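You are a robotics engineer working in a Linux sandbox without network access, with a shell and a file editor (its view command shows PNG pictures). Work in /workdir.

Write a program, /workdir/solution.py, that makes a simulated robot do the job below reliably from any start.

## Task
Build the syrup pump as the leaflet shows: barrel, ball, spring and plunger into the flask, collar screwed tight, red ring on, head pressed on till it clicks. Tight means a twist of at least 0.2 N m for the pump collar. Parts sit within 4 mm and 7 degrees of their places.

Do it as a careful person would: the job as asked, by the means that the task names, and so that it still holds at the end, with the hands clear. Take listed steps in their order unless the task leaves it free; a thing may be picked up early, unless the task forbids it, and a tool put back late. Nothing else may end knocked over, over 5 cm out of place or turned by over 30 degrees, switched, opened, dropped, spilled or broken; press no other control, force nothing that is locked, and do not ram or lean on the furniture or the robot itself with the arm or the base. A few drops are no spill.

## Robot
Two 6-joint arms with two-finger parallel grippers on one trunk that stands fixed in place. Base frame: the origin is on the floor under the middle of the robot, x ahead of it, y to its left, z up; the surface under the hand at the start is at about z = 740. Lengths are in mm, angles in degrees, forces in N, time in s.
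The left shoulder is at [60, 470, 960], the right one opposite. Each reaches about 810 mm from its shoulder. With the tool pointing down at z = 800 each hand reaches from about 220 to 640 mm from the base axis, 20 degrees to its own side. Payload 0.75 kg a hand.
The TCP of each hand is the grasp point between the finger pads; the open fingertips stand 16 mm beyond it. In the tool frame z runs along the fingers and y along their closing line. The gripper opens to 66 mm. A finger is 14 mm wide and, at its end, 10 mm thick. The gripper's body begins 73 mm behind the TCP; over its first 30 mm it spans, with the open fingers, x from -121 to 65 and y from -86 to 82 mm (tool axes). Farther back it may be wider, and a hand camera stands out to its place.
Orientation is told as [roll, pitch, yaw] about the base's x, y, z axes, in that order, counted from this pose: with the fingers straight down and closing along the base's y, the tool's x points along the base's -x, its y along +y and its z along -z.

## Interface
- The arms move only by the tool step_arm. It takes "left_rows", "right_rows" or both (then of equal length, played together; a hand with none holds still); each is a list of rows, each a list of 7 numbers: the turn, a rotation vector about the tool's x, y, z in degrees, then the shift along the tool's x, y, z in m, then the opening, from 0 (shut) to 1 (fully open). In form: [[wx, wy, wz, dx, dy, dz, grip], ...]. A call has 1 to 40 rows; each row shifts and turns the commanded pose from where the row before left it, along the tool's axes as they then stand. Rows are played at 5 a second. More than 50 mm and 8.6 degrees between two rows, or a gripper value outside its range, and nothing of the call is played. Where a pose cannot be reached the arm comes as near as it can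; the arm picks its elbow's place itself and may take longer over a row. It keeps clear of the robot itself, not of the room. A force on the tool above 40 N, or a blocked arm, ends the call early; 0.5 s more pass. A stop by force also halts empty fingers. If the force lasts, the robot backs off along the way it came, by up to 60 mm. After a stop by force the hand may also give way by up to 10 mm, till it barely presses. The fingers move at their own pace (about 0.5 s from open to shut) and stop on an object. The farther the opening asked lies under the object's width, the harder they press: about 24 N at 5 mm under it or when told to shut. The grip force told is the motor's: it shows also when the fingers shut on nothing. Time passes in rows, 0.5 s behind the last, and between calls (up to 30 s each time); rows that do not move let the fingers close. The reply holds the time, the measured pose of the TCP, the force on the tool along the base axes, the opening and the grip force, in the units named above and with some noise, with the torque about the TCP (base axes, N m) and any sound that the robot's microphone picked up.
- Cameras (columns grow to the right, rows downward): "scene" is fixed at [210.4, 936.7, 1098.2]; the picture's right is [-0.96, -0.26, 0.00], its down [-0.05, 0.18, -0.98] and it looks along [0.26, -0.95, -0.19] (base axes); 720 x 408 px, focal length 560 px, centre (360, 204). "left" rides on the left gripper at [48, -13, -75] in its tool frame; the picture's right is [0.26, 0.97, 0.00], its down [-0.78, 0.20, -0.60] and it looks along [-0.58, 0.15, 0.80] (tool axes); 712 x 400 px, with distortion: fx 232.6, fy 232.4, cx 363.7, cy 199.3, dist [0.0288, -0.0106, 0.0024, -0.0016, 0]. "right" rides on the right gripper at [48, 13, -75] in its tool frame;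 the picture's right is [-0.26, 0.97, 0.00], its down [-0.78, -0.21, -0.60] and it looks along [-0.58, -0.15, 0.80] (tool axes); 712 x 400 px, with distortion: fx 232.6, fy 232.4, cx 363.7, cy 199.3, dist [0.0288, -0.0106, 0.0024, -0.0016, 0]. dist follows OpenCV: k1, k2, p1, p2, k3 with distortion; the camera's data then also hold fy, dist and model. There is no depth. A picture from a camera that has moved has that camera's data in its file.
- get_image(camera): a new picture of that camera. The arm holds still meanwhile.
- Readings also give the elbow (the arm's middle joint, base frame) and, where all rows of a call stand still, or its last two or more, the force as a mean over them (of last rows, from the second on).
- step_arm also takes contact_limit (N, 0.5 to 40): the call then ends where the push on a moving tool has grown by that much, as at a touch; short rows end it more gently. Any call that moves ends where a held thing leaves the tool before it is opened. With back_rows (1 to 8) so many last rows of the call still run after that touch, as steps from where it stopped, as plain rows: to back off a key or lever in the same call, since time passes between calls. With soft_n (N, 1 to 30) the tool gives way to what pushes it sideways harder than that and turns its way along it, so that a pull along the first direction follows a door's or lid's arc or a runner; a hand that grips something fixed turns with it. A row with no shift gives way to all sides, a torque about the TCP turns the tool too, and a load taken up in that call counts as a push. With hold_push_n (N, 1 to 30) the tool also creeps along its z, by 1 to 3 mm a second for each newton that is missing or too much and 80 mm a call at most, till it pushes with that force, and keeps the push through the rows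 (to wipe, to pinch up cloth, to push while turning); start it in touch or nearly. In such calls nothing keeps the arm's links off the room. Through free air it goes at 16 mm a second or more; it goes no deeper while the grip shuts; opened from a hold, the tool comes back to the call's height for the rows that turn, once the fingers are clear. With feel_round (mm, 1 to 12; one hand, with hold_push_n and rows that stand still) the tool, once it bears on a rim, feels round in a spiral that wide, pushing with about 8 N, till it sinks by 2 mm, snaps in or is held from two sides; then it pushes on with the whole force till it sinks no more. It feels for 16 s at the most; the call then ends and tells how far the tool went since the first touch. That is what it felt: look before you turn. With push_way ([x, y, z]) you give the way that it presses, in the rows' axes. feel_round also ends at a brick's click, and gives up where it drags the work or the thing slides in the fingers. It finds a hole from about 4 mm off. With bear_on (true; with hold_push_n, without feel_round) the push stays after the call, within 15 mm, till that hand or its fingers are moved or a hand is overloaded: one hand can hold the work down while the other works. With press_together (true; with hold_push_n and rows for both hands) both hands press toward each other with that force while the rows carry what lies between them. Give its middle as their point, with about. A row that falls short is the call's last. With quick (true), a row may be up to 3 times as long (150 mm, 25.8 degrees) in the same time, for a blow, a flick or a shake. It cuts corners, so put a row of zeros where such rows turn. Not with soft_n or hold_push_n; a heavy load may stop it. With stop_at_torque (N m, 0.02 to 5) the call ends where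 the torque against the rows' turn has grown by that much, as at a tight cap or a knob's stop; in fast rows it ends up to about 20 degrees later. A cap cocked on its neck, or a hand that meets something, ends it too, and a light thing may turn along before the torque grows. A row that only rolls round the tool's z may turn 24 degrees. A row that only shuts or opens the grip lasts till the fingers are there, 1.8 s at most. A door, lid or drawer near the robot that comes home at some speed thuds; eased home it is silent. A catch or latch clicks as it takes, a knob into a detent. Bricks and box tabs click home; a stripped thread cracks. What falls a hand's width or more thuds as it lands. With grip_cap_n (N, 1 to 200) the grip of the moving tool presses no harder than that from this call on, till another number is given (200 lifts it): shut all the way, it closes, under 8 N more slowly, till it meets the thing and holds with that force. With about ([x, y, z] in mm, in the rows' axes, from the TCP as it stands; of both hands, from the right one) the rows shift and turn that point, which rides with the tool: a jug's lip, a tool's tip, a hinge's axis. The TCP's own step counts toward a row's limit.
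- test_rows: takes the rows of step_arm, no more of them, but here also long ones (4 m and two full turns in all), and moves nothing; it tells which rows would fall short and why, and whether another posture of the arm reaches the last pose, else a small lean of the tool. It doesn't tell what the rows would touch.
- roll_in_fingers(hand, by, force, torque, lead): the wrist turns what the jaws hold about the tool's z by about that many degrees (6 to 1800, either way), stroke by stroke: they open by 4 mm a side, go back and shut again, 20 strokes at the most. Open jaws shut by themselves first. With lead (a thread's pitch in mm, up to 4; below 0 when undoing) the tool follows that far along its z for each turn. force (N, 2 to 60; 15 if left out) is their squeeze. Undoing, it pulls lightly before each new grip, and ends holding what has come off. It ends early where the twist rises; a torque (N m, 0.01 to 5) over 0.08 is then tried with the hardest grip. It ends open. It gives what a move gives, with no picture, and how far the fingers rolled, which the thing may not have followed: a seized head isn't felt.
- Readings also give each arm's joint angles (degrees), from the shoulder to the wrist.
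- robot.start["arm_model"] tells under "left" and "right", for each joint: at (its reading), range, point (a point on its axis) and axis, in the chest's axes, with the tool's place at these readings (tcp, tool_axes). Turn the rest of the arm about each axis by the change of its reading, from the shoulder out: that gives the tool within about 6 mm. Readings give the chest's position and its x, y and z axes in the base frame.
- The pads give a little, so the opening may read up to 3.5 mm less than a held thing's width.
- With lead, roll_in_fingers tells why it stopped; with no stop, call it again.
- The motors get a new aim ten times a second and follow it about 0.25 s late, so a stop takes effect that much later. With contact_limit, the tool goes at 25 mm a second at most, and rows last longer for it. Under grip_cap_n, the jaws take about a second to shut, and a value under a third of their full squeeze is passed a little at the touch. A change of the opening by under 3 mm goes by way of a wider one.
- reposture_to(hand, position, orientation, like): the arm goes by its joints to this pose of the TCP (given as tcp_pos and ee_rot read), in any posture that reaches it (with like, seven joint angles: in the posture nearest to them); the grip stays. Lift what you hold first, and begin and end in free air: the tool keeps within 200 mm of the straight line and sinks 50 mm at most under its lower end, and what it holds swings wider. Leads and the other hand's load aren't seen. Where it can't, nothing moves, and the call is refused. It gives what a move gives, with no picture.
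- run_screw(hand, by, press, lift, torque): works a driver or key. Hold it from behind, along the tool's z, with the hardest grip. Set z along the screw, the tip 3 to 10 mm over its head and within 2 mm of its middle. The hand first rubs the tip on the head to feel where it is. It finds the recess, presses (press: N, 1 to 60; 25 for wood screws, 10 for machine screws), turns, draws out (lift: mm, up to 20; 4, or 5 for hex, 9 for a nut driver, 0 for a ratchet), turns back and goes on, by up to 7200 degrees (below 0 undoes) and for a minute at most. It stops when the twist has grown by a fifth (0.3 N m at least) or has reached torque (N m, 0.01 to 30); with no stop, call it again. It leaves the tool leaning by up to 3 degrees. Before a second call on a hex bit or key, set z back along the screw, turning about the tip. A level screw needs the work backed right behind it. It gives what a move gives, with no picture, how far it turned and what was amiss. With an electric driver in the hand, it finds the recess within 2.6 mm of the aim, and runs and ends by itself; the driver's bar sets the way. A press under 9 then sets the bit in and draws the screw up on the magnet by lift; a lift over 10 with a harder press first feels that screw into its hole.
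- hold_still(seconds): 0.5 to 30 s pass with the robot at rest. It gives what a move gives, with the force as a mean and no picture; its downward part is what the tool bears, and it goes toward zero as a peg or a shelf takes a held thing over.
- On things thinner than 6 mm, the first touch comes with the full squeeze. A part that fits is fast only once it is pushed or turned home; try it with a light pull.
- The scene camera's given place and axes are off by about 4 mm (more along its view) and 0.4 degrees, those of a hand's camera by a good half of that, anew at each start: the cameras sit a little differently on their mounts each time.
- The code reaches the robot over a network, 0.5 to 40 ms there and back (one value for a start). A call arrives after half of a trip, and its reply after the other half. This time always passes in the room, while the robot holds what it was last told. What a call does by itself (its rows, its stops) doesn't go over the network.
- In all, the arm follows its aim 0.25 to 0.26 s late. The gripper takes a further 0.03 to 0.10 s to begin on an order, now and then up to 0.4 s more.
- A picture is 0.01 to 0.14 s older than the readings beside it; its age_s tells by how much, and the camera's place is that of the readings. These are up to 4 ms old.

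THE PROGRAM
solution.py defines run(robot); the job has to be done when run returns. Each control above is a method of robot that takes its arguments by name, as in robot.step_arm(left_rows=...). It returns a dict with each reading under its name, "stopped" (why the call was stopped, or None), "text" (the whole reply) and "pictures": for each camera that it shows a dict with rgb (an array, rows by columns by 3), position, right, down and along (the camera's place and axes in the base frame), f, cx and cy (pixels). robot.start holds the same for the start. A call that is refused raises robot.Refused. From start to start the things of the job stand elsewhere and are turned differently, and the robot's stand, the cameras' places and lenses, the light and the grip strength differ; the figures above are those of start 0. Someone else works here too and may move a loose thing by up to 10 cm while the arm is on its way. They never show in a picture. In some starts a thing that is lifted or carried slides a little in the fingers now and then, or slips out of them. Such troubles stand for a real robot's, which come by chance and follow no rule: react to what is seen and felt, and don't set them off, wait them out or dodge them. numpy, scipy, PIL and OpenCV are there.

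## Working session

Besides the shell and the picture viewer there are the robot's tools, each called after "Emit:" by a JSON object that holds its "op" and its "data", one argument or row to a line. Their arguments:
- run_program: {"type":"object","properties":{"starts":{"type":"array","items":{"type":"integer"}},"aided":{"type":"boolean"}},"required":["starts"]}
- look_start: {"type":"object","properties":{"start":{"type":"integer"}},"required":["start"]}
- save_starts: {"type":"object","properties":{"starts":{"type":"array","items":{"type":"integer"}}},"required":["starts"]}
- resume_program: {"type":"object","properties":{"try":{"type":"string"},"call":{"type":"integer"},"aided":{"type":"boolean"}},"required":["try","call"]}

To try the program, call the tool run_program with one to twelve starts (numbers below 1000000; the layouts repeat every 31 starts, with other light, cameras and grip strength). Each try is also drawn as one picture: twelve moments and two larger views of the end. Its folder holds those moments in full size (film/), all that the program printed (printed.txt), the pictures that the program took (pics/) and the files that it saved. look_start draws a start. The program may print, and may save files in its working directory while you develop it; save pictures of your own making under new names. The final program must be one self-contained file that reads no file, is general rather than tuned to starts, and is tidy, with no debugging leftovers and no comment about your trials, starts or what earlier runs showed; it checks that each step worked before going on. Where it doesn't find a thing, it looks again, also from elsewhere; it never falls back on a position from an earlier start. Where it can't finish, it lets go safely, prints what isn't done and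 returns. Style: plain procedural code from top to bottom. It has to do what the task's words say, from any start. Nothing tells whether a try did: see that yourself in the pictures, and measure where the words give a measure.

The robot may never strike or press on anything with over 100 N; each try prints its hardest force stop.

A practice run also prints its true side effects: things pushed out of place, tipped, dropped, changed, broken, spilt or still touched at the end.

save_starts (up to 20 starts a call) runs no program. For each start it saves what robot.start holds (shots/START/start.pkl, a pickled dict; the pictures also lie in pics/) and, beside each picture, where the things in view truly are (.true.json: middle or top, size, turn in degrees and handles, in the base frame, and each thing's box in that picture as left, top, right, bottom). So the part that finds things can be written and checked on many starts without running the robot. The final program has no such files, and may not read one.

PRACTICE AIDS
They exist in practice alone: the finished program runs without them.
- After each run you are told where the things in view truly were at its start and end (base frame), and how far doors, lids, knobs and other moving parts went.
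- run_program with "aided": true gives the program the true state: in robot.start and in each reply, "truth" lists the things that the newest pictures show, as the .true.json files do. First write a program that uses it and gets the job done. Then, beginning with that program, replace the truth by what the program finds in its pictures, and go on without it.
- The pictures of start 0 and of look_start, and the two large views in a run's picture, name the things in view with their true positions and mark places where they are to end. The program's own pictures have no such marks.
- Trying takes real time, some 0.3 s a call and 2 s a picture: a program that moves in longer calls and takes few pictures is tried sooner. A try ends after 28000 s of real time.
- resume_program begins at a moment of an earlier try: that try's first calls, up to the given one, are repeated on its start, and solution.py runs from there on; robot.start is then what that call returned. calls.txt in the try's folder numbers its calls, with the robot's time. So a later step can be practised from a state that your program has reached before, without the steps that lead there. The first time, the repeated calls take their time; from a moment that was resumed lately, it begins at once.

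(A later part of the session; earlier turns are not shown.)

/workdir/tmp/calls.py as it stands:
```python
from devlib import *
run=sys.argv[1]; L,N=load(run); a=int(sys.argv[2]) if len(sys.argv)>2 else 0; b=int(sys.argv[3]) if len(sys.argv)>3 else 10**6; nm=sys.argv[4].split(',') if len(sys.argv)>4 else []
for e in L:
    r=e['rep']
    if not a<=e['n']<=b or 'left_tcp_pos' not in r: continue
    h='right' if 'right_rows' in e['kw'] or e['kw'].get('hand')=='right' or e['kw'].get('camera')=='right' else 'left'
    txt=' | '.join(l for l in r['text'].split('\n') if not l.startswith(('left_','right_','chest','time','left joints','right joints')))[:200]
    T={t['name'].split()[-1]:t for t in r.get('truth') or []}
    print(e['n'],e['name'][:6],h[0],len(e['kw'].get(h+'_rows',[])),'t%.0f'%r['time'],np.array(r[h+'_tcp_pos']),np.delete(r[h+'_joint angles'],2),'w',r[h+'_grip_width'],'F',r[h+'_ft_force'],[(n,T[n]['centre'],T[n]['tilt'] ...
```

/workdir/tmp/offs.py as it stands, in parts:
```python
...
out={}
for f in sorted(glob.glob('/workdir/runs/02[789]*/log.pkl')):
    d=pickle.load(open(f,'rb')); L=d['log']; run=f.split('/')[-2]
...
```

Emit:
{"op": "run_program", "data": {
  "starts": [62,85,89,92,65,68,70,71,77,78,81,82],
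  "aided": true
}}

```text
start 62: the program ran to its end; ended at 809 s after 543 calls; force stops 0; side effects: none; picture: runs/032_start62/film.png
truly, at the start (base frame, mm): syrup flask middle [575.0, 216.0, 815.0], turned -19.0 degrees; pump barrel middle [454.0, 215.0, 752.0], turned 60.0 degrees; valve ball middle [343.0, 29.0, 754.0], turned -52.0 degrees; pump spring middle [406.0, -182.0, 755.0], turned -76.0 degrees; pump plunger middle [570.0, -10.0, 785.0], turned -88.0 degrees; portion ring middle [386.0, 94.0, 754.0], turned 46.0 degrees; pump collar middle [443.0, -111.0, 758.0], turned -59.0 degrees; pump head middle [573.0, -118.0, 762.0], turned -59.0 degrees; pump parts board middle [466.0, -19.0, 766.0], turned -88.0 degrees
truly, at the end (base frame, mm): syrup flask middle [574.0, 216.0, 815.0], turned -19.0 degrees; pump plunger middle [574.0, 216.0, 906.0], turned -124.0 degrees; portion ring middle [574.0, 216.0, 903.0], turned 68.0 degrees; pump collar middle [574.0, 216.0, 886.0], turned -20.0 degrees; pump head middle [568.0, 197.0, 945.0], turned -18.0 degrees
the barrel is in place
the ball is in place
the spring is in place
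the plunger is in place
the collar is in place
the ring is not where it was
the ring is in place
the head is in place

start 85: the program ran to its end; ended at 829 s after 568 calls; force stops 0; side effects: none; picture: runs/032_start85/film.png
truly, at the start (base frame, mm): syrup flask middle [381.0, 134.0, 815.0], turned 107.0 degrees; pump barrel middle [626.0, -60.0, 752.0], turned 45.0 degrees; valve ball middle [301.0, -205.0, 754.0], turned -46.0 degrees; pump spring middle [506.0, -61.0, 763.0], turned 85.0 degrees; pump plunger middle [521.0, -97.0, 785.0], turned -88.0 degrees; portion ring middle [509.0, 148.0, 746.0], turned -75.0 degrees; pump collar middle [540.0, 30.0, 758.0], turned 133.0 degrees; pump head middle [542.0, -205.0, 762.0], turned -30.0 degrees; pump parts board middle [416.0, -105.0, 766.0], turned -88.0 degrees; pump leaflet middle [710.0, 180.0, 873.0], turned -90.0 degrees
truly, at the end (base frame, mm): syrup flask middle [381.0, 134.0, 815.0], turned 106.0 degrees; pump plunger middle [380.0, 135.0, 906.0], turned 21.0 degrees; portion ring middle [381.0, 135.0, 903.0], turned -80.0 degrees; pump collar middle [381.0, 134.0, 886.0], turned 121.0 degrees; pump head middle [399.0, 141.0, 945.0], turned 106.0 degrees
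something is in the way of the right hand
the barrel is in place
the ball is in place
the spring is in place
the plunger is in place
the collar is in place
the ring is in place
the head is in place

start 89: the program ran to its end; ended at 825 s after 457 calls; force stops 0; side effects: none; picture: runs/032_start89/film.png
truly, at the start (base frame, mm): syrup flask middle [367.0, 241.0, 815.0], turned 119.0 degrees; pump barrel middle [538.0, 106.0, 752.0], turned -24.0 degrees; valve ball middle [401.0, -269.0, 754.0], turned -44.0 degrees; pump spring middle [256.0, -269.0, 747.0], turned 88.0 degrees; pump plunger middle [539.0, -151.0, 785.0], turned -89.0 degrees; portion ring middle [431.0, 104.0, 746.0], turned 106.0 degrees; pump collar middle [590.0, -143.0, 758.0], turned 40.0 degrees; pump head middle [349.0, 101.0, 754.0], turned -53.0 degrees; pump parts board middle [434.0, -158.0, 766.0], turned -89.0 degrees; pump leaflet middle [720.0, 123.0, 873.0], turned -90.0 degrees
truly, at the end (base frame, mm): syrup flask middle [367.0, 241.0, 815.0], turned 119.0 degrees; pump barrel middle [367.0, 241.0, 824.0], turned -14.0 degrees; pump spring middle [363.0, 236.0, 899.0], turned -83.0 degrees; pump plunger middle [539.0, -151.0, 785.0], turned -89.0 degrees; pump collar middle [590.0, -143.0, 758.0], turned 40.0 degrees; scrap tray middle [485.0, 710.0, 755.0], turned -90.0 degrees
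the barrel is in place
the ball is in place
the spring is not where it was
the spring did not go on
the spring did not go on
the spring is not in its place
there is no way to get at the spring
there is no way to get at the spring
there is no way to get at the spring
there is no way to get at the spring
there is no way to get at the spring
there is no way to get at the spring
there is no way to get at the spring
there is no way to get at the spring
there is no way to get at the spring
there is no way to get at the spring
there is no way to get at the spring
there is no way to get at the spring
there is no way to get at the spring
there is no way to get at the spring
there is no way to get at the spring
Not done: spring, plunger, collar, ring, head, because the spring could not be put on

start 92: the program ran to its end; ended at 1116 s after 632 calls; force stops 0; side effects: none; picture: runs/032_start92/film.png
truly, at the start (base frame, mm): syrup flask middle [513.0, 212.0, 815.0], turned 180.0 degrees; pump barrel middle [485.0, 113.0, 752.0], turned 108.0 degrees; valve ball middle [495.0, -84.0, 754.0], turned 9.0 degrees; pump spring middle [465.0, -185.0, 763.0], turned -40.0 degrees; pump plunger middle [630.0, -80.0, 785.0], turned -90.0 degrees; portion ring middle [592.0, 222.0, 746.0], turned -125.0 degrees; pump collar middle [514.0, -9.0, 758.0], turned 108.0 degrees; pump head middle [491.0, -266.0, 754.0], turned 86.0 degrees; pump parts board middle [525.0, -85.0, 766.0], turned -90.0 degrees
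truly, at the end (base frame, mm): syrup flask middle [538.0, 273.0, 815.0], turned 179.0 degrees; pump plunger middle [537.0, 273.0, 906.0], turned -19.0 degrees; portion ring middle [592.0, 222.0, 746.0], turned -125.0 degrees; pump collar middle [538.0, 273.0, 886.0], turned 117.0 degrees; pump head middle [491.0, -266.0, 754.0], turned 86.0 degrees
the left arm was stopped on its way: stopped in row 8 (left hand): the held thing left the tool; the commanded pose is now the measured one
the barrel has slipped out of the fingers
the flask was not where it had been
the barrel is in place
the ball is in place
the spring is in place
the plunger is in place
the collar is in place
there is no way to get at the ring
there is no way to get at the ring
there is no way to get at the ring
there is no way to get at the ring
there is no way to get at the ring
there is no way to get at the ring
there is no way to get at the ring
there is no way to get at the ring
there is no way to get at the ring
there is no way to get at the ring
there is no way to get at the ring
there is no way to get at the ring
there is no way to get at the ring
there is no way to get at the ring
there is no way to get at the ring
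there is no way to get at the ring
there is no way to get at the ring
there is no way to get at the ring
there is no way to get at the ring
there is no way to get at the ring
there is no way to get at the ring
there is no way to get at the ring
there is no way to get at the ring
there is no way to get at the ring
Not done: ring, head, because the ring could not be put on

start 65: the program ran to its end; ended at 733 s after 503 calls; force stops 0; side effects: none; picture: runs/032_start65/film.png
truly, at the start (base frame, mm): syrup flask middle [416.0, 280.0, 815.0], turned -86.0 degrees; pump barrel middle [622.0, 76.0, 755.0], turned 31.0 degrees; valve ball middle [560.0, -233.0, 746.0], turned 158.0 degrees; pump spring middle [306.0, -138.0, 755.0], turned 123.0 degrees; pump plunger middle [583.0, -78.0, 785.0], turned -91.0 degrees; portion ring middle [537.0, 25.0, 754.0], turned -116.0 degrees; pump collar middle [436.0, 20.0, 758.0], turned 137.0 degrees; pump head middle [612.0, 1.0, 762.0], turned 69.0 degrees; pump parts board middle [478.0, -82.0, 766.0], turned -91.0 degrees
truly, at the end (base frame, mm): syrup flask middle [414.0, 281.0, 815.0], turned -88.0 degrees; portion ring middle [414.0, 281.0, 903.0], turned -104.0 degrees; pump collar middle [414.0, 281.0, 886.0], turned 147.0 degrees; pump head middle [394.0, 279.0, 945.0], turned -88.0 degrees
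the barrel is in place
the ball is in place
the spring is in place
the plunger is in place
the collar is in place
the ring is in place
the head is in place

start 68: the program ran to its end; ended at 809 s after 558 calls; force stops 0; side effects: none; picture: runs/032_start68/film.png
truly, at the start (base frame, mm): syrup flask middle [528.0, 140.0, 815.0], turned -31.0 degrees; pump barrel middle [404.0, -56.0, 760.0], turned -152.0 degrees; valve ball middle [362.0, -36.0, 754.0], turned -19.0 degrees; pump spring middle [515.0, -115.0, 763.0], turned -85.0 degrees; pump plunger middle [536.0, -74.0, 785.0], turned -91.0 degrees; portion ring middle [338.0, 64.0, 752.0], turned 64.0 degrees; pump collar middle [364.0, -136.0, 758.0], turned 11.0 degrees; pump head middle [582.0, -217.0, 762.0], turned 71.0 degrees; pump parts board middle [431.0, -78.0, 766.0], turned -91.0 degrees
truly, at the end (base frame, mm): syrup flask middle [526.0, 142.0, 815.0], turned -31.0 degrees; portion ring middle [526.0, 141.0, 903.0], turned -122.0 degrees; pump collar middle [526.0, 142.0, 886.0], turned 32.0 degrees; pump head middle [516.0, 124.0, 945.0], turned -29.0 degrees
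the barrel is in place
the ball is in place
the spring is in place
the plunger is in place
the collar has shifted in the fingers
the collar is in place
the ring is in place
the head is in place

start 70: the program ran to its end; ended at 700 s after 491 calls; force stops 0; side effects: none; picture: runs/032_start70/film.png
truly, at the start (base frame, mm): syrup flask middle [431.0, 259.0, 815.0], turned -9.0 degrees; pump barrel middle [487.0, -133.0, 760.0], turned -99.0 degrees; valve ball middle [384.0, -48.0, 754.0], turned 76.0 degrees; pump spring middle [354.0, -83.0, 763.0], turned -168.0 degrees; pump plunger middle [530.0, -30.0, 785.0], turned -90.0 degrees; portion ring middle [431.0, 96.0, 754.0], turned -7.0 degrees; pump collar middle [363.0, -208.0, 750.0], turned -60.0 degrees; pump head middle [553.0, 74.0, 762.0], turned 90.0 degrees; pump parts board middle [425.0, -35.0, 766.0], turned -90.0 degrees; pump leaflet middle [712.0, 247.0, 873.0], turned -88.0 degrees
truly, at the end (base frame, mm): syrup flask middle [430.0, 259.0, 815.0], turned -10.0 degrees; pump plunger middle [431.0, 259.0, 906.0], turned 173.0 degrees; portion ring middle [431.0, 260.0, 903.0], turned 11.0 degrees; pump collar middle [430.0, 259.0, 886.0], turned -35.0 degrees; pump head middle [428.0, 239.0, 944.0], turned -11.0 degrees
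the barrel is in place
the ball is in place
the spring is in place
the plunger is in place
the collar is in place
the ring is in place
the head is in place

start 71: the program ran to its end; ended at 1224 s after 791 calls; force stops 0; side effects: none; picture: runs/032_start71/film.png
truly, at the start (base frame, mm): syrup flask middle [417.0, 118.0, 815.0], turned 75.0 degrees; pump barrel middle [551.0, -226.0, 760.0], turned 71.0 degrees; valve ball middle [304.0, -323.0, 746.0], turned 121.0 degrees; pump spring middle [409.0, -238.0, 763.0], turned -94.0 degrees; pump plunger middle [580.0, -180.0, 785.0], turned -90.0 degrees; portion ring middle [409.0, 28.0, 746.0], turned 157.0 degrees; pump collar middle [526.0, -102.0, 758.0], turned -80.0 degrees; pump head middle [709.0, -239.0, 754.0], turned 109.0 degrees; pump parts board middle [475.0, -185.0, 766.0], turned -90.0 degrees; pump leaflet middle [751.0, 59.0, 873.0], turned -90.0 degrees
truly, at the end (base frame, mm): syrup flask middle [417.0, 119.0, 815.0], turned 75.0 degrees; pump plunger middle [418.0, 119.0, 906.0], turned 169.0 degrees; portion ring middle [418.0, 119.0, 903.0], turned 176.0 degrees; pump collar middle [417.0, 119.0, 886.0], turned -17.0 degrees; pump head middle [438.0, 113.0, 945.0], turned 75.0 degrees; scrap tray middle [535.0, 660.0, 755.0], turned -90.0 degrees
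the barrel is in place
the ball is in place
the spring is in place
the plunger is in place
the collar is in place
the ring is in place
the label is not to be seen
the label is not to be seen
the label is not to be seen
the label is not to be seen
the label is not to be seen
the label is not to be seen
the label is not to be seen
the label is not to be seen
the label is not to be seen
the label is not to be seen
the label is not to be seen
Not done: head, because the head could not be pressed home with its spout over the label

start 77: the program ran to its end; ended at 697 s after 489 calls; force stops 0; side effects: none; picture: runs/032_start77/film.png
truly, at the start (base frame, mm): syrup flask middle [382.0, 230.0, 815.0], turned 87.0 degrees; pump barrel middle [535.0, 44.0, 760.0], turned -137.0 degrees; valve ball middle [396.0, 53.0, 754.0], turned 51.0 degrees; pump spring middle [349.0, -133.0, 763.0], turned -109.0 degrees; pump plunger middle [530.0, -30.0, 785.0], turned -90.0 degrees; portion ring middle [477.0, 172.0, 746.0], turned -158.0 degrees; pump collar middle [482.0, -137.0, 758.0], turned -16.0 degrees; pump head middle [619.0, -51.0, 754.0], turned -108.0 degrees; pump parts board middle [425.0, -35.0, 766.0], turned -90.0 degrees
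truly, at the end (base frame, mm): syrup flask middle [381.0, 230.0, 815.0], turned 87.0 degrees; pump plunger middle [382.0, 229.0, 906.0], turned -14.0 degrees; portion ring middle [382.0, 229.0, 903.0], turned 161.0 degrees; pump collar middle [381.0, 230.0, 886.0], turned 18.0 degrees; pump head middle [404.0, 227.0, 944.0], turned 86.0 degrees
the barrel is in place
the ball is in place
the spring is in place
the plunger is in place
the collar is in place
the ring is in place
the head is in place

start 78: the program ran to its end; ended at 768 s after 533 calls; force stops 0; side effects: none; picture: runs/032_start78/film.png
truly, at the start (base frame, mm): syrup flask middle [403.0, 142.0, 815.0], turned -151.0 degrees; pump barrel middle [559.0, -286.0, 752.0], turned 150.0 degrees; valve ball middle [359.0, -107.0, 754.0], turned -61.0 degrees; pump spring middle [414.0, -177.0, 763.0], turned 38.0 degrees; pump plunger middle [480.0, -180.0, 785.0], turned -90.0 degrees; portion ring middle [301.0, -68.0, 754.0], turned 51.0 degrees; pump collar middle [311.0, -180.0, 758.0], turned -34.0 degrees; pump head middle [471.0, -7.0, 754.0], turned 82.0 degrees; pump parts board middle [375.0, -185.0, 766.0], turned -90.0 degrees
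truly, at the end (base frame, mm): syrup flask middle [402.0, 143.0, 815.0], turned -152.0 degrees; pump plunger middle [402.0, 143.0, 906.0], turned 53.0 degrees; portion ring middle [402.0, 143.0, 903.0], turned 82.0 degrees; pump collar middle [402.0, 143.0, 886.0], turned 15.0 degrees; pump head middle [393.0, 160.0, 946.0], turned -152.0 degrees; scrap tray middle [435.0, 660.0, 755.0], turned -90.0 degrees; pump parts board middle [375.0, -185.0, 766.0], turned -90.0 degrees
the barrel is in place
the ball is in place
the spring is in place
the plunger is in place
the collar is in place
the ring is in place
the head is in place

start 81: the program ran to its end; ended at 872 s after 592 calls; force stops 0; side effects: none; picture: runs/032_start81/film.png
truly, at the start (base frame, mm): syrup flask middle [404.0, 99.0, 815.0], turned 3.0 degrees; pump barrel middle [477.0, -53.0, 760.0], turned 70.0 degrees; valve ball middle [370.0, -193.0, 754.0], turned 81.0 degrees; pump spring middle [305.0, -353.0, 755.0], turned 38.0 degrees; pump plunger middle [480.0, -180.0, 785.0], turned -90.0 degrees; portion ring middle [307.0, 91.0, 746.0], turned -116.0 degrees; pump collar middle [307.0, -6.0, 750.0], turned 99.0 degrees; pump head middle [367.0, -259.0, 762.0], turned 94.0 degrees; pump parts board middle [375.0, -185.0, 766.0], turned -90.0 degrees; pump leaflet middle [661.0, 54.0, 873.0], turned -91.0 degrees
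truly, at the end (base frame, mm): syrup flask middle [403.0, 99.0, 815.0], turned 2.0 degrees; pump plunger middle [403.0, 99.0, 906.0], turned 112.0 degrees; portion ring middle [403.0, 98.0, 903.0], turned 147.0 degrees; pump collar middle [403.0, 99.0, 886.0], turned 118.0 degrees; pump head middle [404.0, 79.0, 945.0], turned 3.0 degrees; pump parts board middle [375.0, -185.0, 766.0], turned -90.0 degrees
the barrel is in place
the ball is in place
the spring is in place
the plunger is in place
the collar is in place
the ring is in place
the head is not where it was
the head is in place

start 82: the program ran to its end; ended at 827 s after 565 calls; force stops 0; side effects: none; picture: runs/032_start82/film.png
truly, at the start (base frame, mm): syrup flask middle [357.0, 158.0, 815.0], turned -34.0 degrees; pump barrel middle [477.0, -185.0, 760.0], turned 16.0 degrees; valve ball middle [458.0, -308.0, 746.0], turned 66.0 degrees; pump spring middle [302.0, -264.0, 763.0], turned 122.0 degrees; pump plunger middle [530.0, -130.0, 785.0], turned -90.0 degrees; portion ring middle [455.0, 92.0, 746.0], turned -49.0 degrees; pump collar middle [623.0, -123.0, 750.0], turned 83.0 degrees; pump head middle [515.0, -52.0, 762.0], turned -121.0 degrees; pump parts board middle [425.0, -135.0, 766.0], turned -90.0 degrees; pump leaflet middle [699.0, 135.0, 873.0], turned -90.0 degrees
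truly, at the end (base frame, mm): syrup flask middle [356.0, 158.0, 815.0], turned -34.0 degrees; pump plunger middle [356.0, 159.0, 906.0], turned 28.0 degrees; portion ring middle [356.0, 159.0, 903.0], turned -83.0 degrees; pump collar middle [356.0, 158.0, 886.0], turned 151.0 degrees; pump head middle [345.0, 142.0, 944.0], turned -34.0 degrees; scrap tray middle [485.0, 710.0, 755.0], turned -90.0 degrees
the barrel is in place
the ball is in place
the spring is in place
the plunger is in place
the collar is in place
the ring is in place
the head is in place
```

```bash
cd /workdir; grep "add spring" -A42 runs/032_start89/dev.txt | cut -c1-180; echo; grep "finish head" -B6 -A12 runs/032_start71/dev.txt | cut -c1-180; echo; grep "add ring" -A12 runs/032_start92/dev.txt | cut -c1-180;  head -32 runs/032_start92/dev.txt | cut -c1-180
```

```text
[137 219s] == add spring
[144 229s] sight spring moved [ 3.77  8.16 -3.18] ax [ 1.   -0.01  0.  ] like 0.24
[144 229s] grip right cost 14.8 gap 18.1 pinch (8, 15.2) tilt 15
[149 236s] sight spring moved [ 1.16 -1.02 -1.26] ax [ 1.   -0.02  0.  ] like 0.28
[149 236s] grip right cost 12.9 gap 19.3 pinch (8, 15.2) tilt 15
[156 246s] load spring like 0.41 d [-0.17  0.04 -0.  ] lean -74.9>-74.9 y 0.0 w 14.3 <err [-0.2 -2.5 -2.2] tilt 90/91>
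[156 246s] took spring [('right', 14.3, 33.1)]
[156 246s] put down right
[158 254s] load spring like 0.33 d [-1.19  0.03 -0.26] lean 105.1>105.1 y -0.0 w 14.3 <err [ 4.1 -7.4  0.8] tilt 90/91>
[161 259s] let go spring held at [2.75 1.02 1.38] F [4.7, 5.6, 1.4]
the spring is not where it was
[171 275s] regain
[171 275s] search spring
[183 297s]   -> [436.71  38.89 747.61] ax[-0.81  0.59 -0.  ]
[188 305s] sight spring moved [ 1.19  0.98 -3.34] ax [-0.81  0.59  0.  ] like 0.30
[188 305s] grip left cost 5.4 gap 15.4 pinch (22, 15.2) tilt 5
[195 315s] load spring like 0.45 d [-3.06 -0.06  0.25] lean 85.2>85.2 y -0.0 w 14.1 <err [  8.4 -10.3  -4.8] tilt 90/90>
[195 315s] took spring [('left', 14.1, 32.6)]
[195 315s] put on spring lean 85 angle 240 end 139
[200 325s] load spring like 0.50 d [ 0.03 -0.04  0.  ] lean 85.2>85.2 y -0.0 w 14.1 <err [  7.4 -13.6  -2.7] tilt 0/0>
[200 325s] pump True d [ 1.   -1.2   0.43] like 0.57 
[210 336s] load spring like 0.41 d [-0.03 -0.03 -0.  ] lean 85.2>85.2 y -0.0 w 14.1 <err [  6.9 -12.4  -2.7] tilt 1/0>
the spring did not go on
[211 338s] regain
[211 338s] put on spring lean 85 angle 240 end 139
[215 342s] load spring like 0.49 d [-0.02  0.   -0.  ] lean 85.2>85.2 y -0.0 w 14.1 <err [  6.9 -12.6  -2.6] tilt 0/1>
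[215 342s] pump True d [0.37 0.49 0.44] like 0.57 
[222 350s] load spring like 0.40 d [ 0.02 -0.04  0.  ] lean 85.2>85.2 y -0.0 w 14.1 <err [  7.2 -12.1  -2.9] tilt 1/0>
the spring did not go on
[223 352s] regain
[223 352s] put on spring lean 85 angle 240 end 139
[228 356s] load spring like 0.49 d [0.04 0.03 0.  ] lean 85.2>85.2 y -0.0 w 14.1 <err [  6.6 -12.9  -2.8] tilt 0/1>
[228 356s] pump True d [0.   0.35 0.67] like 0.56 
[233 363s] load spring like 0.40 d [-0.01 -0.04 -0.  ] lean 85.2>85.2 y -0.0 w 14.1 <err [  7.1 -12.1  -2.8] tilt 1/0>
[233 363s] let go spring held at [-0.35 -2.67 48.42] F [-8.6, -0.3, 13.7]
[238 372s] bore [0.03 0.24]
[240 373s] bore [0.   0.28]
[240 373s] in bore spring False <true d[-4. -5.] low 144.0 tilt 70 relyaw 158>
[244 376s] pump True d [-0.53 -0.24 -1.81] like 0.43 
[244 376s] on pump spring True at [ -2.15   2.66 139.1 ] tilt 0.1 yaw 0.0 like 0.30 <true d[-4. -5.] low 144.0 tilt 70 relyaw 158>
the spring is not in its place
[258 400s] sight spring moved [ 1.95 -0.04 -3.33] ax [-0. -0.  1.] like 0.23
there is no way to get at the spring

[567 842s] load head like 0.60 d [-0.    0.03 -0.08] lean 0.4>0.3 y -0.0 w 29.9 <err [ 1.5 -2.3  0.1] tilt 0/0>
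[567 842s] pump True d [-0.36 -0.3  -1.14] like 0.55 [0.01 0.   1.  ]
[572 849s] load head like 0.54 d [ 0.01 -0.03  0.11] lean 0.3>0.2 y 0.0 w 29.9 <err [ 1.3 -1.8 -0.1] tilt 0/0>
[572 849s] let go head held at [-0.91 -0.68  1.24] F [3.9, -3.2, 7.5]
[579 857s] pump True d [0.27 0.25 0.71] like 0.53 [0.01 0.   1.  ]
[579 857s] on pump head True at [  1.04   0.14 193.66] tilt 0.4 yaw 120.3 like 0.46 <true d[1.75 0.11] low 195.5 tilt 1 relyaw 135>
[579 857s] == finish head
the label is not to be seen
[595 882s] regain
the label is not to be seen
[611 910s] regain
the label is not to be seen
[627 936s] regain
the label is not to be seen
[643 963s] regain
the label is not to be seen
[659 990s] regain
the label is not to be seen
[675 1020s] regain

[500 721s] == add ring
[505 736s] sight ring moved [ 1.79 -0.54 -1.1 ] ax [-0. -0.  1.] like 0.56
there is no way to get at the ring
[505 736s] regain
[511 752s] sight ring moved [-0.09  0.19 -0.92] ax [-0. -0.  1.] like 0.56
there is no way to get at the ring
[511 752s] regain
[516 766s] sight ring moved [-0.1  -0.31 -1.07] ax [-0. -0.  1.] like 0.56
there is no way to get at the ring
[516 766s] regain
[522 782s] sight ring moved [-0.07  0.14 -0.97] ax [-0. -0.  1.] like 0.56
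there is no way to get at the ring
[522 782s] regain
[50 63s] found {'flask': [512.0, 216.0, 815.0], 'ring': [590.0, 227.0, 747.0], 'ball': [496.0, -80.0, 754.0], 'collar': [514.0, -5.0, 758.0], 'head': [475.0, -263.0, 755.0], 'barre
[50 63s] == add barrel
[55 103s] sight barrel moved [ 0.34 -1.17 -0.72] ax [0.97 0.23 0.06] like 0.47
[55 103s] grip left cost 11.4 gap 14.3 pinch (48, 8) tilt 10
[62 115s] load barrel like 0.31 d [ 0.37 -0.15 -1.15] lean 96.2>95.2 y -0.5 w 7.0 <err [0.1 2.4 0.6] tilt 85/86>
[62 115s] took barrel [('left', 7.0, 25.5)]
[62 115s] put down left
[65 127s] load barrel like 0.43 d [-0.17 -0.02  2.02] lean 95.2>100.0 y -0.3 w 7.0 <err [-1.7  2.1  0.6] tilt 91/94>
[68 132s] let go barrel held at [ 2.31 -2.11  0.59] F [2.1, -2.6, -1.0]
[75 142s] sight barrel moved [ 3.55 -2.38 -0.07] ax [-0.5   0.87  0.06] like 0.44
[75 142s] grip left cost 3.9 gap 11.1 pinch (108, 23.5) tilt 12
[85 156s] load barrel like 0.39 d [-0.31 -0.05 -0.39] lean 86.1>86.0 y 0.2 w 22.4 <err [-0.7  1.4  0.3] tilt 86/86>
[85 156s] took barrel [('left', 22.4, 24.7)]
[85 156s] put on barrel lean 86 angle 45 end 55
[86 159s] !! step_arm None stopped in row 8 (left hand): the held thing left the tool; the commanded pose is now the measured one
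the left arm was stopped on its way: stopped in row 8 (left hand): the held thing left the tool; the commanded pose is now the measured one
[86 159s] regain
the barrel has slipped out of the fingers
[87 160s] search barrel
[97 174s]   -> [455.56 141.55 752.31] ax[-0.45  0.89  0.06]
[102 187s] sight barrel moved [ 3.76 -1.97 -3.41] ax [-0.44  0.89  0.05] like 0.43
[102 187s] grip left cost 8.6 gap 13.5 pinch (108, 23.5) tilt 28
[111 200s] settle left [ 0.86  1.23 -4.03]
[114 203s] load barrel like 0.40 d [ 2.24  0.1  -4.2 ] lean 86.9>86.1 y 0.5 w 22.6 <err [-0.3  1.9  0.4] tilt 87/87>
[114 203s] took barrel [('left', 22.6, 24.6)]
[114 203s] put on barrel lean 86 angle 45 end 55
[118 212s] load barrel like 0.51 d [-0.1  -0.14 -0.04] lean 86.1>86.0 y 0.5 w 22.6 <err [-0.9  3.4  0.6] tilt 0/0>
[118 212s] pump False d [0. 0. 0.] like -0.05 
the flask was not where it had been
[155 269s] regain
[156 275s] put on barrel lean 86 angle 45 end 55
[161 283s] load barrel like 0.56 d [ 0.38 -0.04  0.96] lean 86.0>86.1 y 0.0 w 22.0 <err [-1.5  3.3  1.2] tilt 0/0>
```

```bash
cd /workdir; sed -i 's/02\[789\]\*/032*/' tmp/offs.py; ./py tmp/offs.py; cat tmp/multi.py; cat tmp/rep.py
```

```text
barrel 12 u -0.3+-0.9 v -0.5+-0.7
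    03268:-0.9,-2.0(78) 03289:-2.2,0.4(89)
ball 12 u -1.8+-0.7 v -0.4+-0.8
    03262:-2.2,-0.0(10) 03277:-2.8,-1.5(3) 03281:-3.5,-2.2(1) 03285:-2.1,-0.7(2) 03289:-1.7,-1.0(4) 03292:-1.8,-0.9(2)
spring 14 u -1.4+-1.9 v -0.3+-0.6
    03285:-2.1,0.7(31) 03289:-5.8,0.0(88) 03289:-4.5,-0.4(88) 03289:-3.1,-0.7(88)
plunger 11 u -1.1+-0.7 v 0.0+-0.7
    03270:-2.2,-0.2(30) 03277:-2.1,-0.8(29) 03292:-2.2,-0.1(1)
ring 10 u -0.4+-1.3 v 0.0+-0.7
    03270:-2.2,-0.2(1) 03271:1.4,1.4(6) 03277:2.1,0.8(6)
head 10 u -0.7+-1.2 v -0.3+-0.7
    03265:-2.1,-0.2(36) 03270:-2.3,0.2(16) 03285:-1.9,-0.5(3)
from devlib import *
# multi.py RUN "starts" tag size cols [out] [every]
run,starts,tag,size,cols=sys.argv[1],eval(sys.argv[2]),sys.argv[3],int(sys.argv[4]),int(sys.argv[5]); out=int(sys.argv[6]) if len(sys.argv)>6 else 250
sl=eval(sys.argv[7]) if len(sys.argv)>7 else slice(None)
ims=[]
for st in starts:
    r=f'{run}_start{st}'; L,N=load(r); N=[n for n in N if n[0]==tag][sl]
    V={v['n']:v for v in views_of(r,only=[n[1] for n in N],cal=True)}
    for t,n,pose,solids in N:
        v=V[n]; v['pose']=pose; ims.append(overlay(v,solids,size or None,out=out,text=f's{st}'))
show(ims,cols,gamma=1)
from devlib import *
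def cases(run,tag):
    """(views, call) groups of the notes with this tag"""
    L,N=load(run); groups=[]; last=None
    for k,(t,n,pose,solids) in enumerate(N):
        if t==tag:
            if last is not None and last==k-1 and N[k-1][3] is solids: groups[-1].append((n,pose,solids))
            else: groups.append([(n,pose,solids)])
            last=k
    for g in groups:
        V={v['n']:v for v in views_of(run,only=[n for n,_,_ in g],cal=True)}; views=[]
        for n,pose,solids in g: V[n]['pose']=pose; views.append(V[n])
        yield views,max(n for n,_,_ in g),g[0][2],L
def true_at(L,n,name):
    for e in L[:n+1][::-1]:
        for t in e['rep'].get('truth') or []:
            if t['name'].split()[-1]==name: return t
S28=(1,2,3,4,5,6,7,8,9,10,11,13)
```

```bash
cd /workdir; ./py tmp/calls.py 032_start89 183 234 spring,flask | cut -c1-250; ./py tmp/multi.py 032 "[89]" "part spring" 90 5 280; cp tmp/a.png tmp/b.png;  ./py tmp/multi.py 032 "[89]" "load spring" 160 5 280
```

```text
184 step_a l 2 t301 [317.8 -27.4 909.2] [62.6 52.9 34.3  0.  97.  77.5] w 66.2 F [-2.0, 4.1, -0.4] [('spring', [431.0, 48.0, 747.0], 90), ('flask', [367.0, 241.0, 815.0], 0)] 
185 step_a l 10 t304 [466.5  78.7 806.4] [44.3 52.  55.8 -1.2 70.7  9. ] w 66.2 F [5.6, -4.6, -1.4] [('spring', [431.0, 48.0, 747.0], 90), ('flask', [367.0, 241.0, 815.0], 0)] 
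187 step_a l 4 t305 [432.9  24.3 800.2] [50.5 57.9 45.4 -1.3 75.8 14.8] w 66.2 F [-6.4, 8.2, 1.2] [('spring', [431.0, 48.0, 747.0], 90), ('flask', [367.0, 241.0, 815.0], 0)] 
189 step_a l 2 t308 [433.2  24.2 800.3] [50.5 57.9 45.3 -1.4 75.8 14.8] w 31.2 F [-5.9, 7.7, 0.7] [('spring', [431.0, 48.0, 747.0], 90), ('flask', [367.0, 241.0, 815.0], 0)] 
190 step_a l 4 t309 [432.9  62.3 789.7] [47.9 51.1 61.  -1.1 66.8 12.3] w 31.2 F [6.1, -7.9, -2.7] [('spring', [431.0, 48.0, 747.0], 90), ('flask', [367.0, 241.0, 815.0], 0)] 
191 step_a l 6 t311 [433.5  61.7 762.8] [47.9 54.1 60.6 -1.2 64.5 12.5] w 31.2 F [-6.1, 5.3, 1.3] [('spring', [431.0, 48.0, 747.0], 90), ('flask', [367.0, 241.0, 815.0], 0)] 
192 step_a l 5 t312 [433.1  62.2 754.4] [47.9 54.9 60.7 -1.2 63.8 12.6] w 31.2 F [-4.0, 5.2, 3.1] [('spring', [431.0, 48.0, 747.0], 90), ('flask', [367.0, 241.0, 815.0], 0)] 
193 step_a l 2 t313 [435.   63.4 754.4] [47.8 54.9 60.6 -1.4 63.7 12.6] w 14.1 F [-2.8, 4.8, 3.3] [('spring', [434.0, 50.0, 749.0], 90), ('flask', [367.0, 241.0, 815.0], 0)] 
194 step_a l 6 t315 [434.9  62.4 778.3] [47.8 52.6 60.3 -1.3 66.3 12.6] w 14.1 F [1.1, -3.1, -2.2] [('spring', [434.0, 49.0, 773.0], 90), ('flask', [367.0, 241.0, 815.0], 0)] 
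196 step_a l 28 t322 [ 355.6  219.6 1002.3] [ 11.3  25.  106.   75.  103.5  46.4] w 14.1 F [0.2, -1.0, 1.3] [('spring', [347.0, 209.0, 990.0], 1), ('flask', [367.0, 241.0, 815.0], 0)] 
198 repost l 0 t323 [ 355.3  219.8 1001.8] [ 11.3  25.1 106.1  75.  103.5  46.3] w 14.1 F [0.6, 0.1, -1.5] [('spring', [347.0, 209.0, 990.0], 1), ('flask', [367.0, 241.0, 815.0], 0)] 
199 step_a l 6 t325 [ 414.9  281.3 1000.1] [  2.3  33.   92.   70.5 112.2  50.1] w 14.1 F [-6.2, -0.3, 0.5] [('spring', [406.0, 271.0, 988.0], 0), ('flask', [367.0, 241.0, 815.0], 0)] 
201 step_a l 6 t327 [379.8 255.3 938.3] [  5.9  36.  102.   69.6 105.2  38.4] w 14.1 F [1.5, 0.5, 1.6] [('spring', [370.0, 245.0, 924.0], 1), ('flask', [367.0, 241.0, 815.0], 0)] 
202 step_a l 4 t328 [378.6 255.5 927.8] [  5.9  37.4 102.1  69.2 104.7  37.1] w 14.1 F [1.7, 0.7, 2.1] [('spring', [369.0, 246.0, 914.0], 1), ('flask', [367.0, 241.0, 815.0], 0)] 
203 step_a l 1 t329 [377.9 255.5 927.1] [  5.9  37.4 102.4  69.2 104.6  36.7] w 14.1 F [2.2, -1.5, 1.1] [('spring', [368.0, 246.0, 913.0], 1), ('flask', [367.0, 241.0, 815.0], 0)] 
204 step_a l 1 t330 [378.1 255.7 928.2] [  5.9  37.1 102.5  69.2 104.5  36.5] w 14.1 F [3.7, -0.5, -3.4] [('spring', [368.0, 246.0, 915.0], 0), ('flask', [367.0, 241.0, 815.0], 0)] 
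205 step_a l 1 t331 [378.1 255.7 928.4] [  5.9  37.1 102.5  69.2 104.5  36.5] w 14.1 F [1.4, -0.3, -2.1] [('spring', [368.0, 246.0, 915.0], 0), ('flask', [367.0, 241.0, 815.0], 0)] 
206 step_a l 1 t331 [379.5 256.  928.7] [  5.7  36.9 102.5  69.3 104.2  36.5] w 14.1 F [4.6, -1.9, -3.6] [('spring', [370.0, 246.0, 915.0], 0), ('flask', [367.0, 241.0, 815.0], 0)] 
207 step_a l 1 t332 [379.2 256.1 929.1] [  5.7  36.9 102.6  69.4 104.3  36.5] w 14.1 F [2.0, 0.2, -2.4] [('spring', [370.0, 246.0, 915.0], 0), ('flask', [367.0, 241.0, 815.0], 0)] 
208 step_a l 8 t334 [379.9 256.  921.3] [  5.8  38.5 101.9  69.2 104.5  35.6] w 14.1 F [-4.7, 2.3, 8.3] [('spring', [370.0, 246.0, 907.0], 0), ('flask', [367.0, 241.0, 815.0], 0)] 
209 step_a l 4 t336 [380.  256.  921.2] [  5.7  38.9 101.9  69.7 105.   34.8] w 14.1 F [-4.4, 1.8, 14.6] [('spring', [370.0, 246.0, 907.0], 0), ('flask', [367.0, 241.0, 815.0], 0)] 
211 step_a l 7 t338 [379.7 256.  938.9] [  5.7  36.3 102.3  70.3 105.7  37.2] w 14.1 F [4.4, -0.3, -3.0] [('spring', [370.0, 246.0, 926.0], 0), ('flask', [367.0, 241.0, 815.0], 0)] 
212 step_a l 6 t340 [ 355.6  216.3 1002.3] [ 11.8  25.  105.8  75.1 103.1  46.2] w 14.1 F [4.7, 0.1, -2.4] [('spring', [347.0, 206.0, 991.0], 1), ('flask', [367.0, 241.0, 815.0], 0)] 
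214 step_a l 6 t342 [ 415.3  280.3 1001.2] [  2.5  32.9  91.6  70.5 112.1  50.3] w 14.1 F [-5.5, -0.5, 0.2] [('spring', [407.0, 269.0, 989.0], 1), ('flask', [367.0, 241.0, 815.0], 0)] 
216 step_a l 6 t344 [377.8 256.4 939.6] [  5.8  35.7 102.5  69.4 105.3  38.1] w 14.1 F [0.8, -0.2, 1.0] [('spring', [368.0, 246.0, 926.0], 1), ('flask', [367.0, 241.0, 815.0], 0)] 
217 step_a l 4 t345 [378.  255.6 930. ] [  5.9  37.1 102.3  69.3 104.8  36.9] w 14.1 F [-2.9, 1.1, 2.2] [('spring', [368.0, 246.0, 916.0], 1), ('flask', [367.0, 241.0, 815.0], 0)] 
218 step_a l 1 t346 [378.2 255.  929.6] [  6.   37.1 102.2  69.3 104.7  36.7] w 14.1 F [-4.3, 0.0, 2.0] [('spring', [368.0, 245.0, 916.0], 1), ('flask', [367.0, 241.0, 815.0], 0)] 
219 step_a l 1 t346 [378.7 254.9 929.5] [  6.   37.1 102.2  69.3 104.7  36.7] w 14.1 F [-3.1, -0.1, 0.9] [('spring', [369.0, 245.0, 916.0], 1), ('flask', [367.0, 241.0, 815.0], 0)] 
220 step_a l 8 t348 [378.5 255.3 921.2] [  6.   38.4 102.   69.1 104.4  35.7] w 14.1 F [-4.4, 0.1, 4.6] [('spring', [369.0, 245.0, 907.0], 1), ('flask', [367.0, 241.0, 815.0], 0)] 
221 step_a l 4 t350 [379.3 255.2 921.1] [  5.9  38.9 101.8  69.5 105.   35.2] w 14.1 F [-7.5, 1.4, 13.0] [('spring', [369.0, 245.0, 907.0], 0), ('flask', [367.0, 241.0, 815.0], 0)] 
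223 step_a l 7 t352 [377.8 255.6 940.3] [  5.9  35.9 102.5  69.9 105.7  37.5] w 14.1 F [4.2, -0.6, -3.2] [('spring', [368.0, 245.0, 927.0], 0), ('flask', [367.0, 241.0, 815.0], 0)] 
224 repost l 0 t353 [377.8 255.6 940.5] [  5.9  35.9 102.5  70.  105.7  37.5] w 14.1 F [0.7, -0.3, 0.3] [('spring', [368.0, 245.0, 927.0], 0), ('flask', [367.0, 241.0, 815.0], 0)] 
225 step_a l 6 t354 [ 356.6  217.2 1002.6] [ 11.6  25.2 105.6  75.2 103.3  46.5] w 14.1 F [4.8, -0.5, -2.0] [('spring', [348.0, 206.0, 991.0], 1), ('flask', [367.0, 241.0, 815.0], 0)] 
227 step_a l 6 t356 [ 416.   281.  1000.9] [  2.4  33.   91.5  70.5 112.2  50.5] w 14.1 F [-5.7, -0.7, 1.3] [('spring', [408.0, 270.0, 989.0], 1), ('flask', [367.0, 241.0, 815.0], 0)] 
229 step_a l 5 t358 [378.9 256.9 939.5] [  5.7  35.5 102.3  69.2 105.1  38.4] w 14.1 F [0.2, 0.1, 1.7] [('spring', [369.0, 247.0, 926.0], 1), ('flask', [367.0, 241.0, 815.0], 0)] 
230 step_a l 4 t359 [377.2 253.7 930. ] [  6.2  36.7 102.6  69.3 104.3  37. ] w 14.1 F [1.7, -0.5, 1.8] [('spring', [368.0, 244.0, 916.0], 1), ('flask', [367.0, 241.0, 815.0], 0)] 
231 step_a l 8 t362 [378.7 253.9 920.9] [  6.1  38.3 102.2  69.3 104.1  35.7] w 14.1 F [-5.0, 1.4, 6.2] [('spring', [369.0, 244.0, 907.0], 1), ('flask', [367.0, 241.0, 815.0], 0)] 
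232 step_a l 4 t363 [379.3 254.2 921.1] [  6.1  38.9 101.6  69.4 105.   35.2] w 14.1 F [-8.6, -0.3, 13.7] [('spring', [369.0, 244.0, 907.0], 0), ('flask', [367.0, 241.0, 815.0], 0)] 
234 step_a l 2 t364 [380.3 256.2 912.7] [  5.8  39.7 101.4  68.6 104.1  34.9] w 27.1 F [-2.1, 0.3, 1.8] [('spring', [363.0, 236.0, 899.0], 70), ('flask', [367.0, 241.0, 815.0], 0)] 
```

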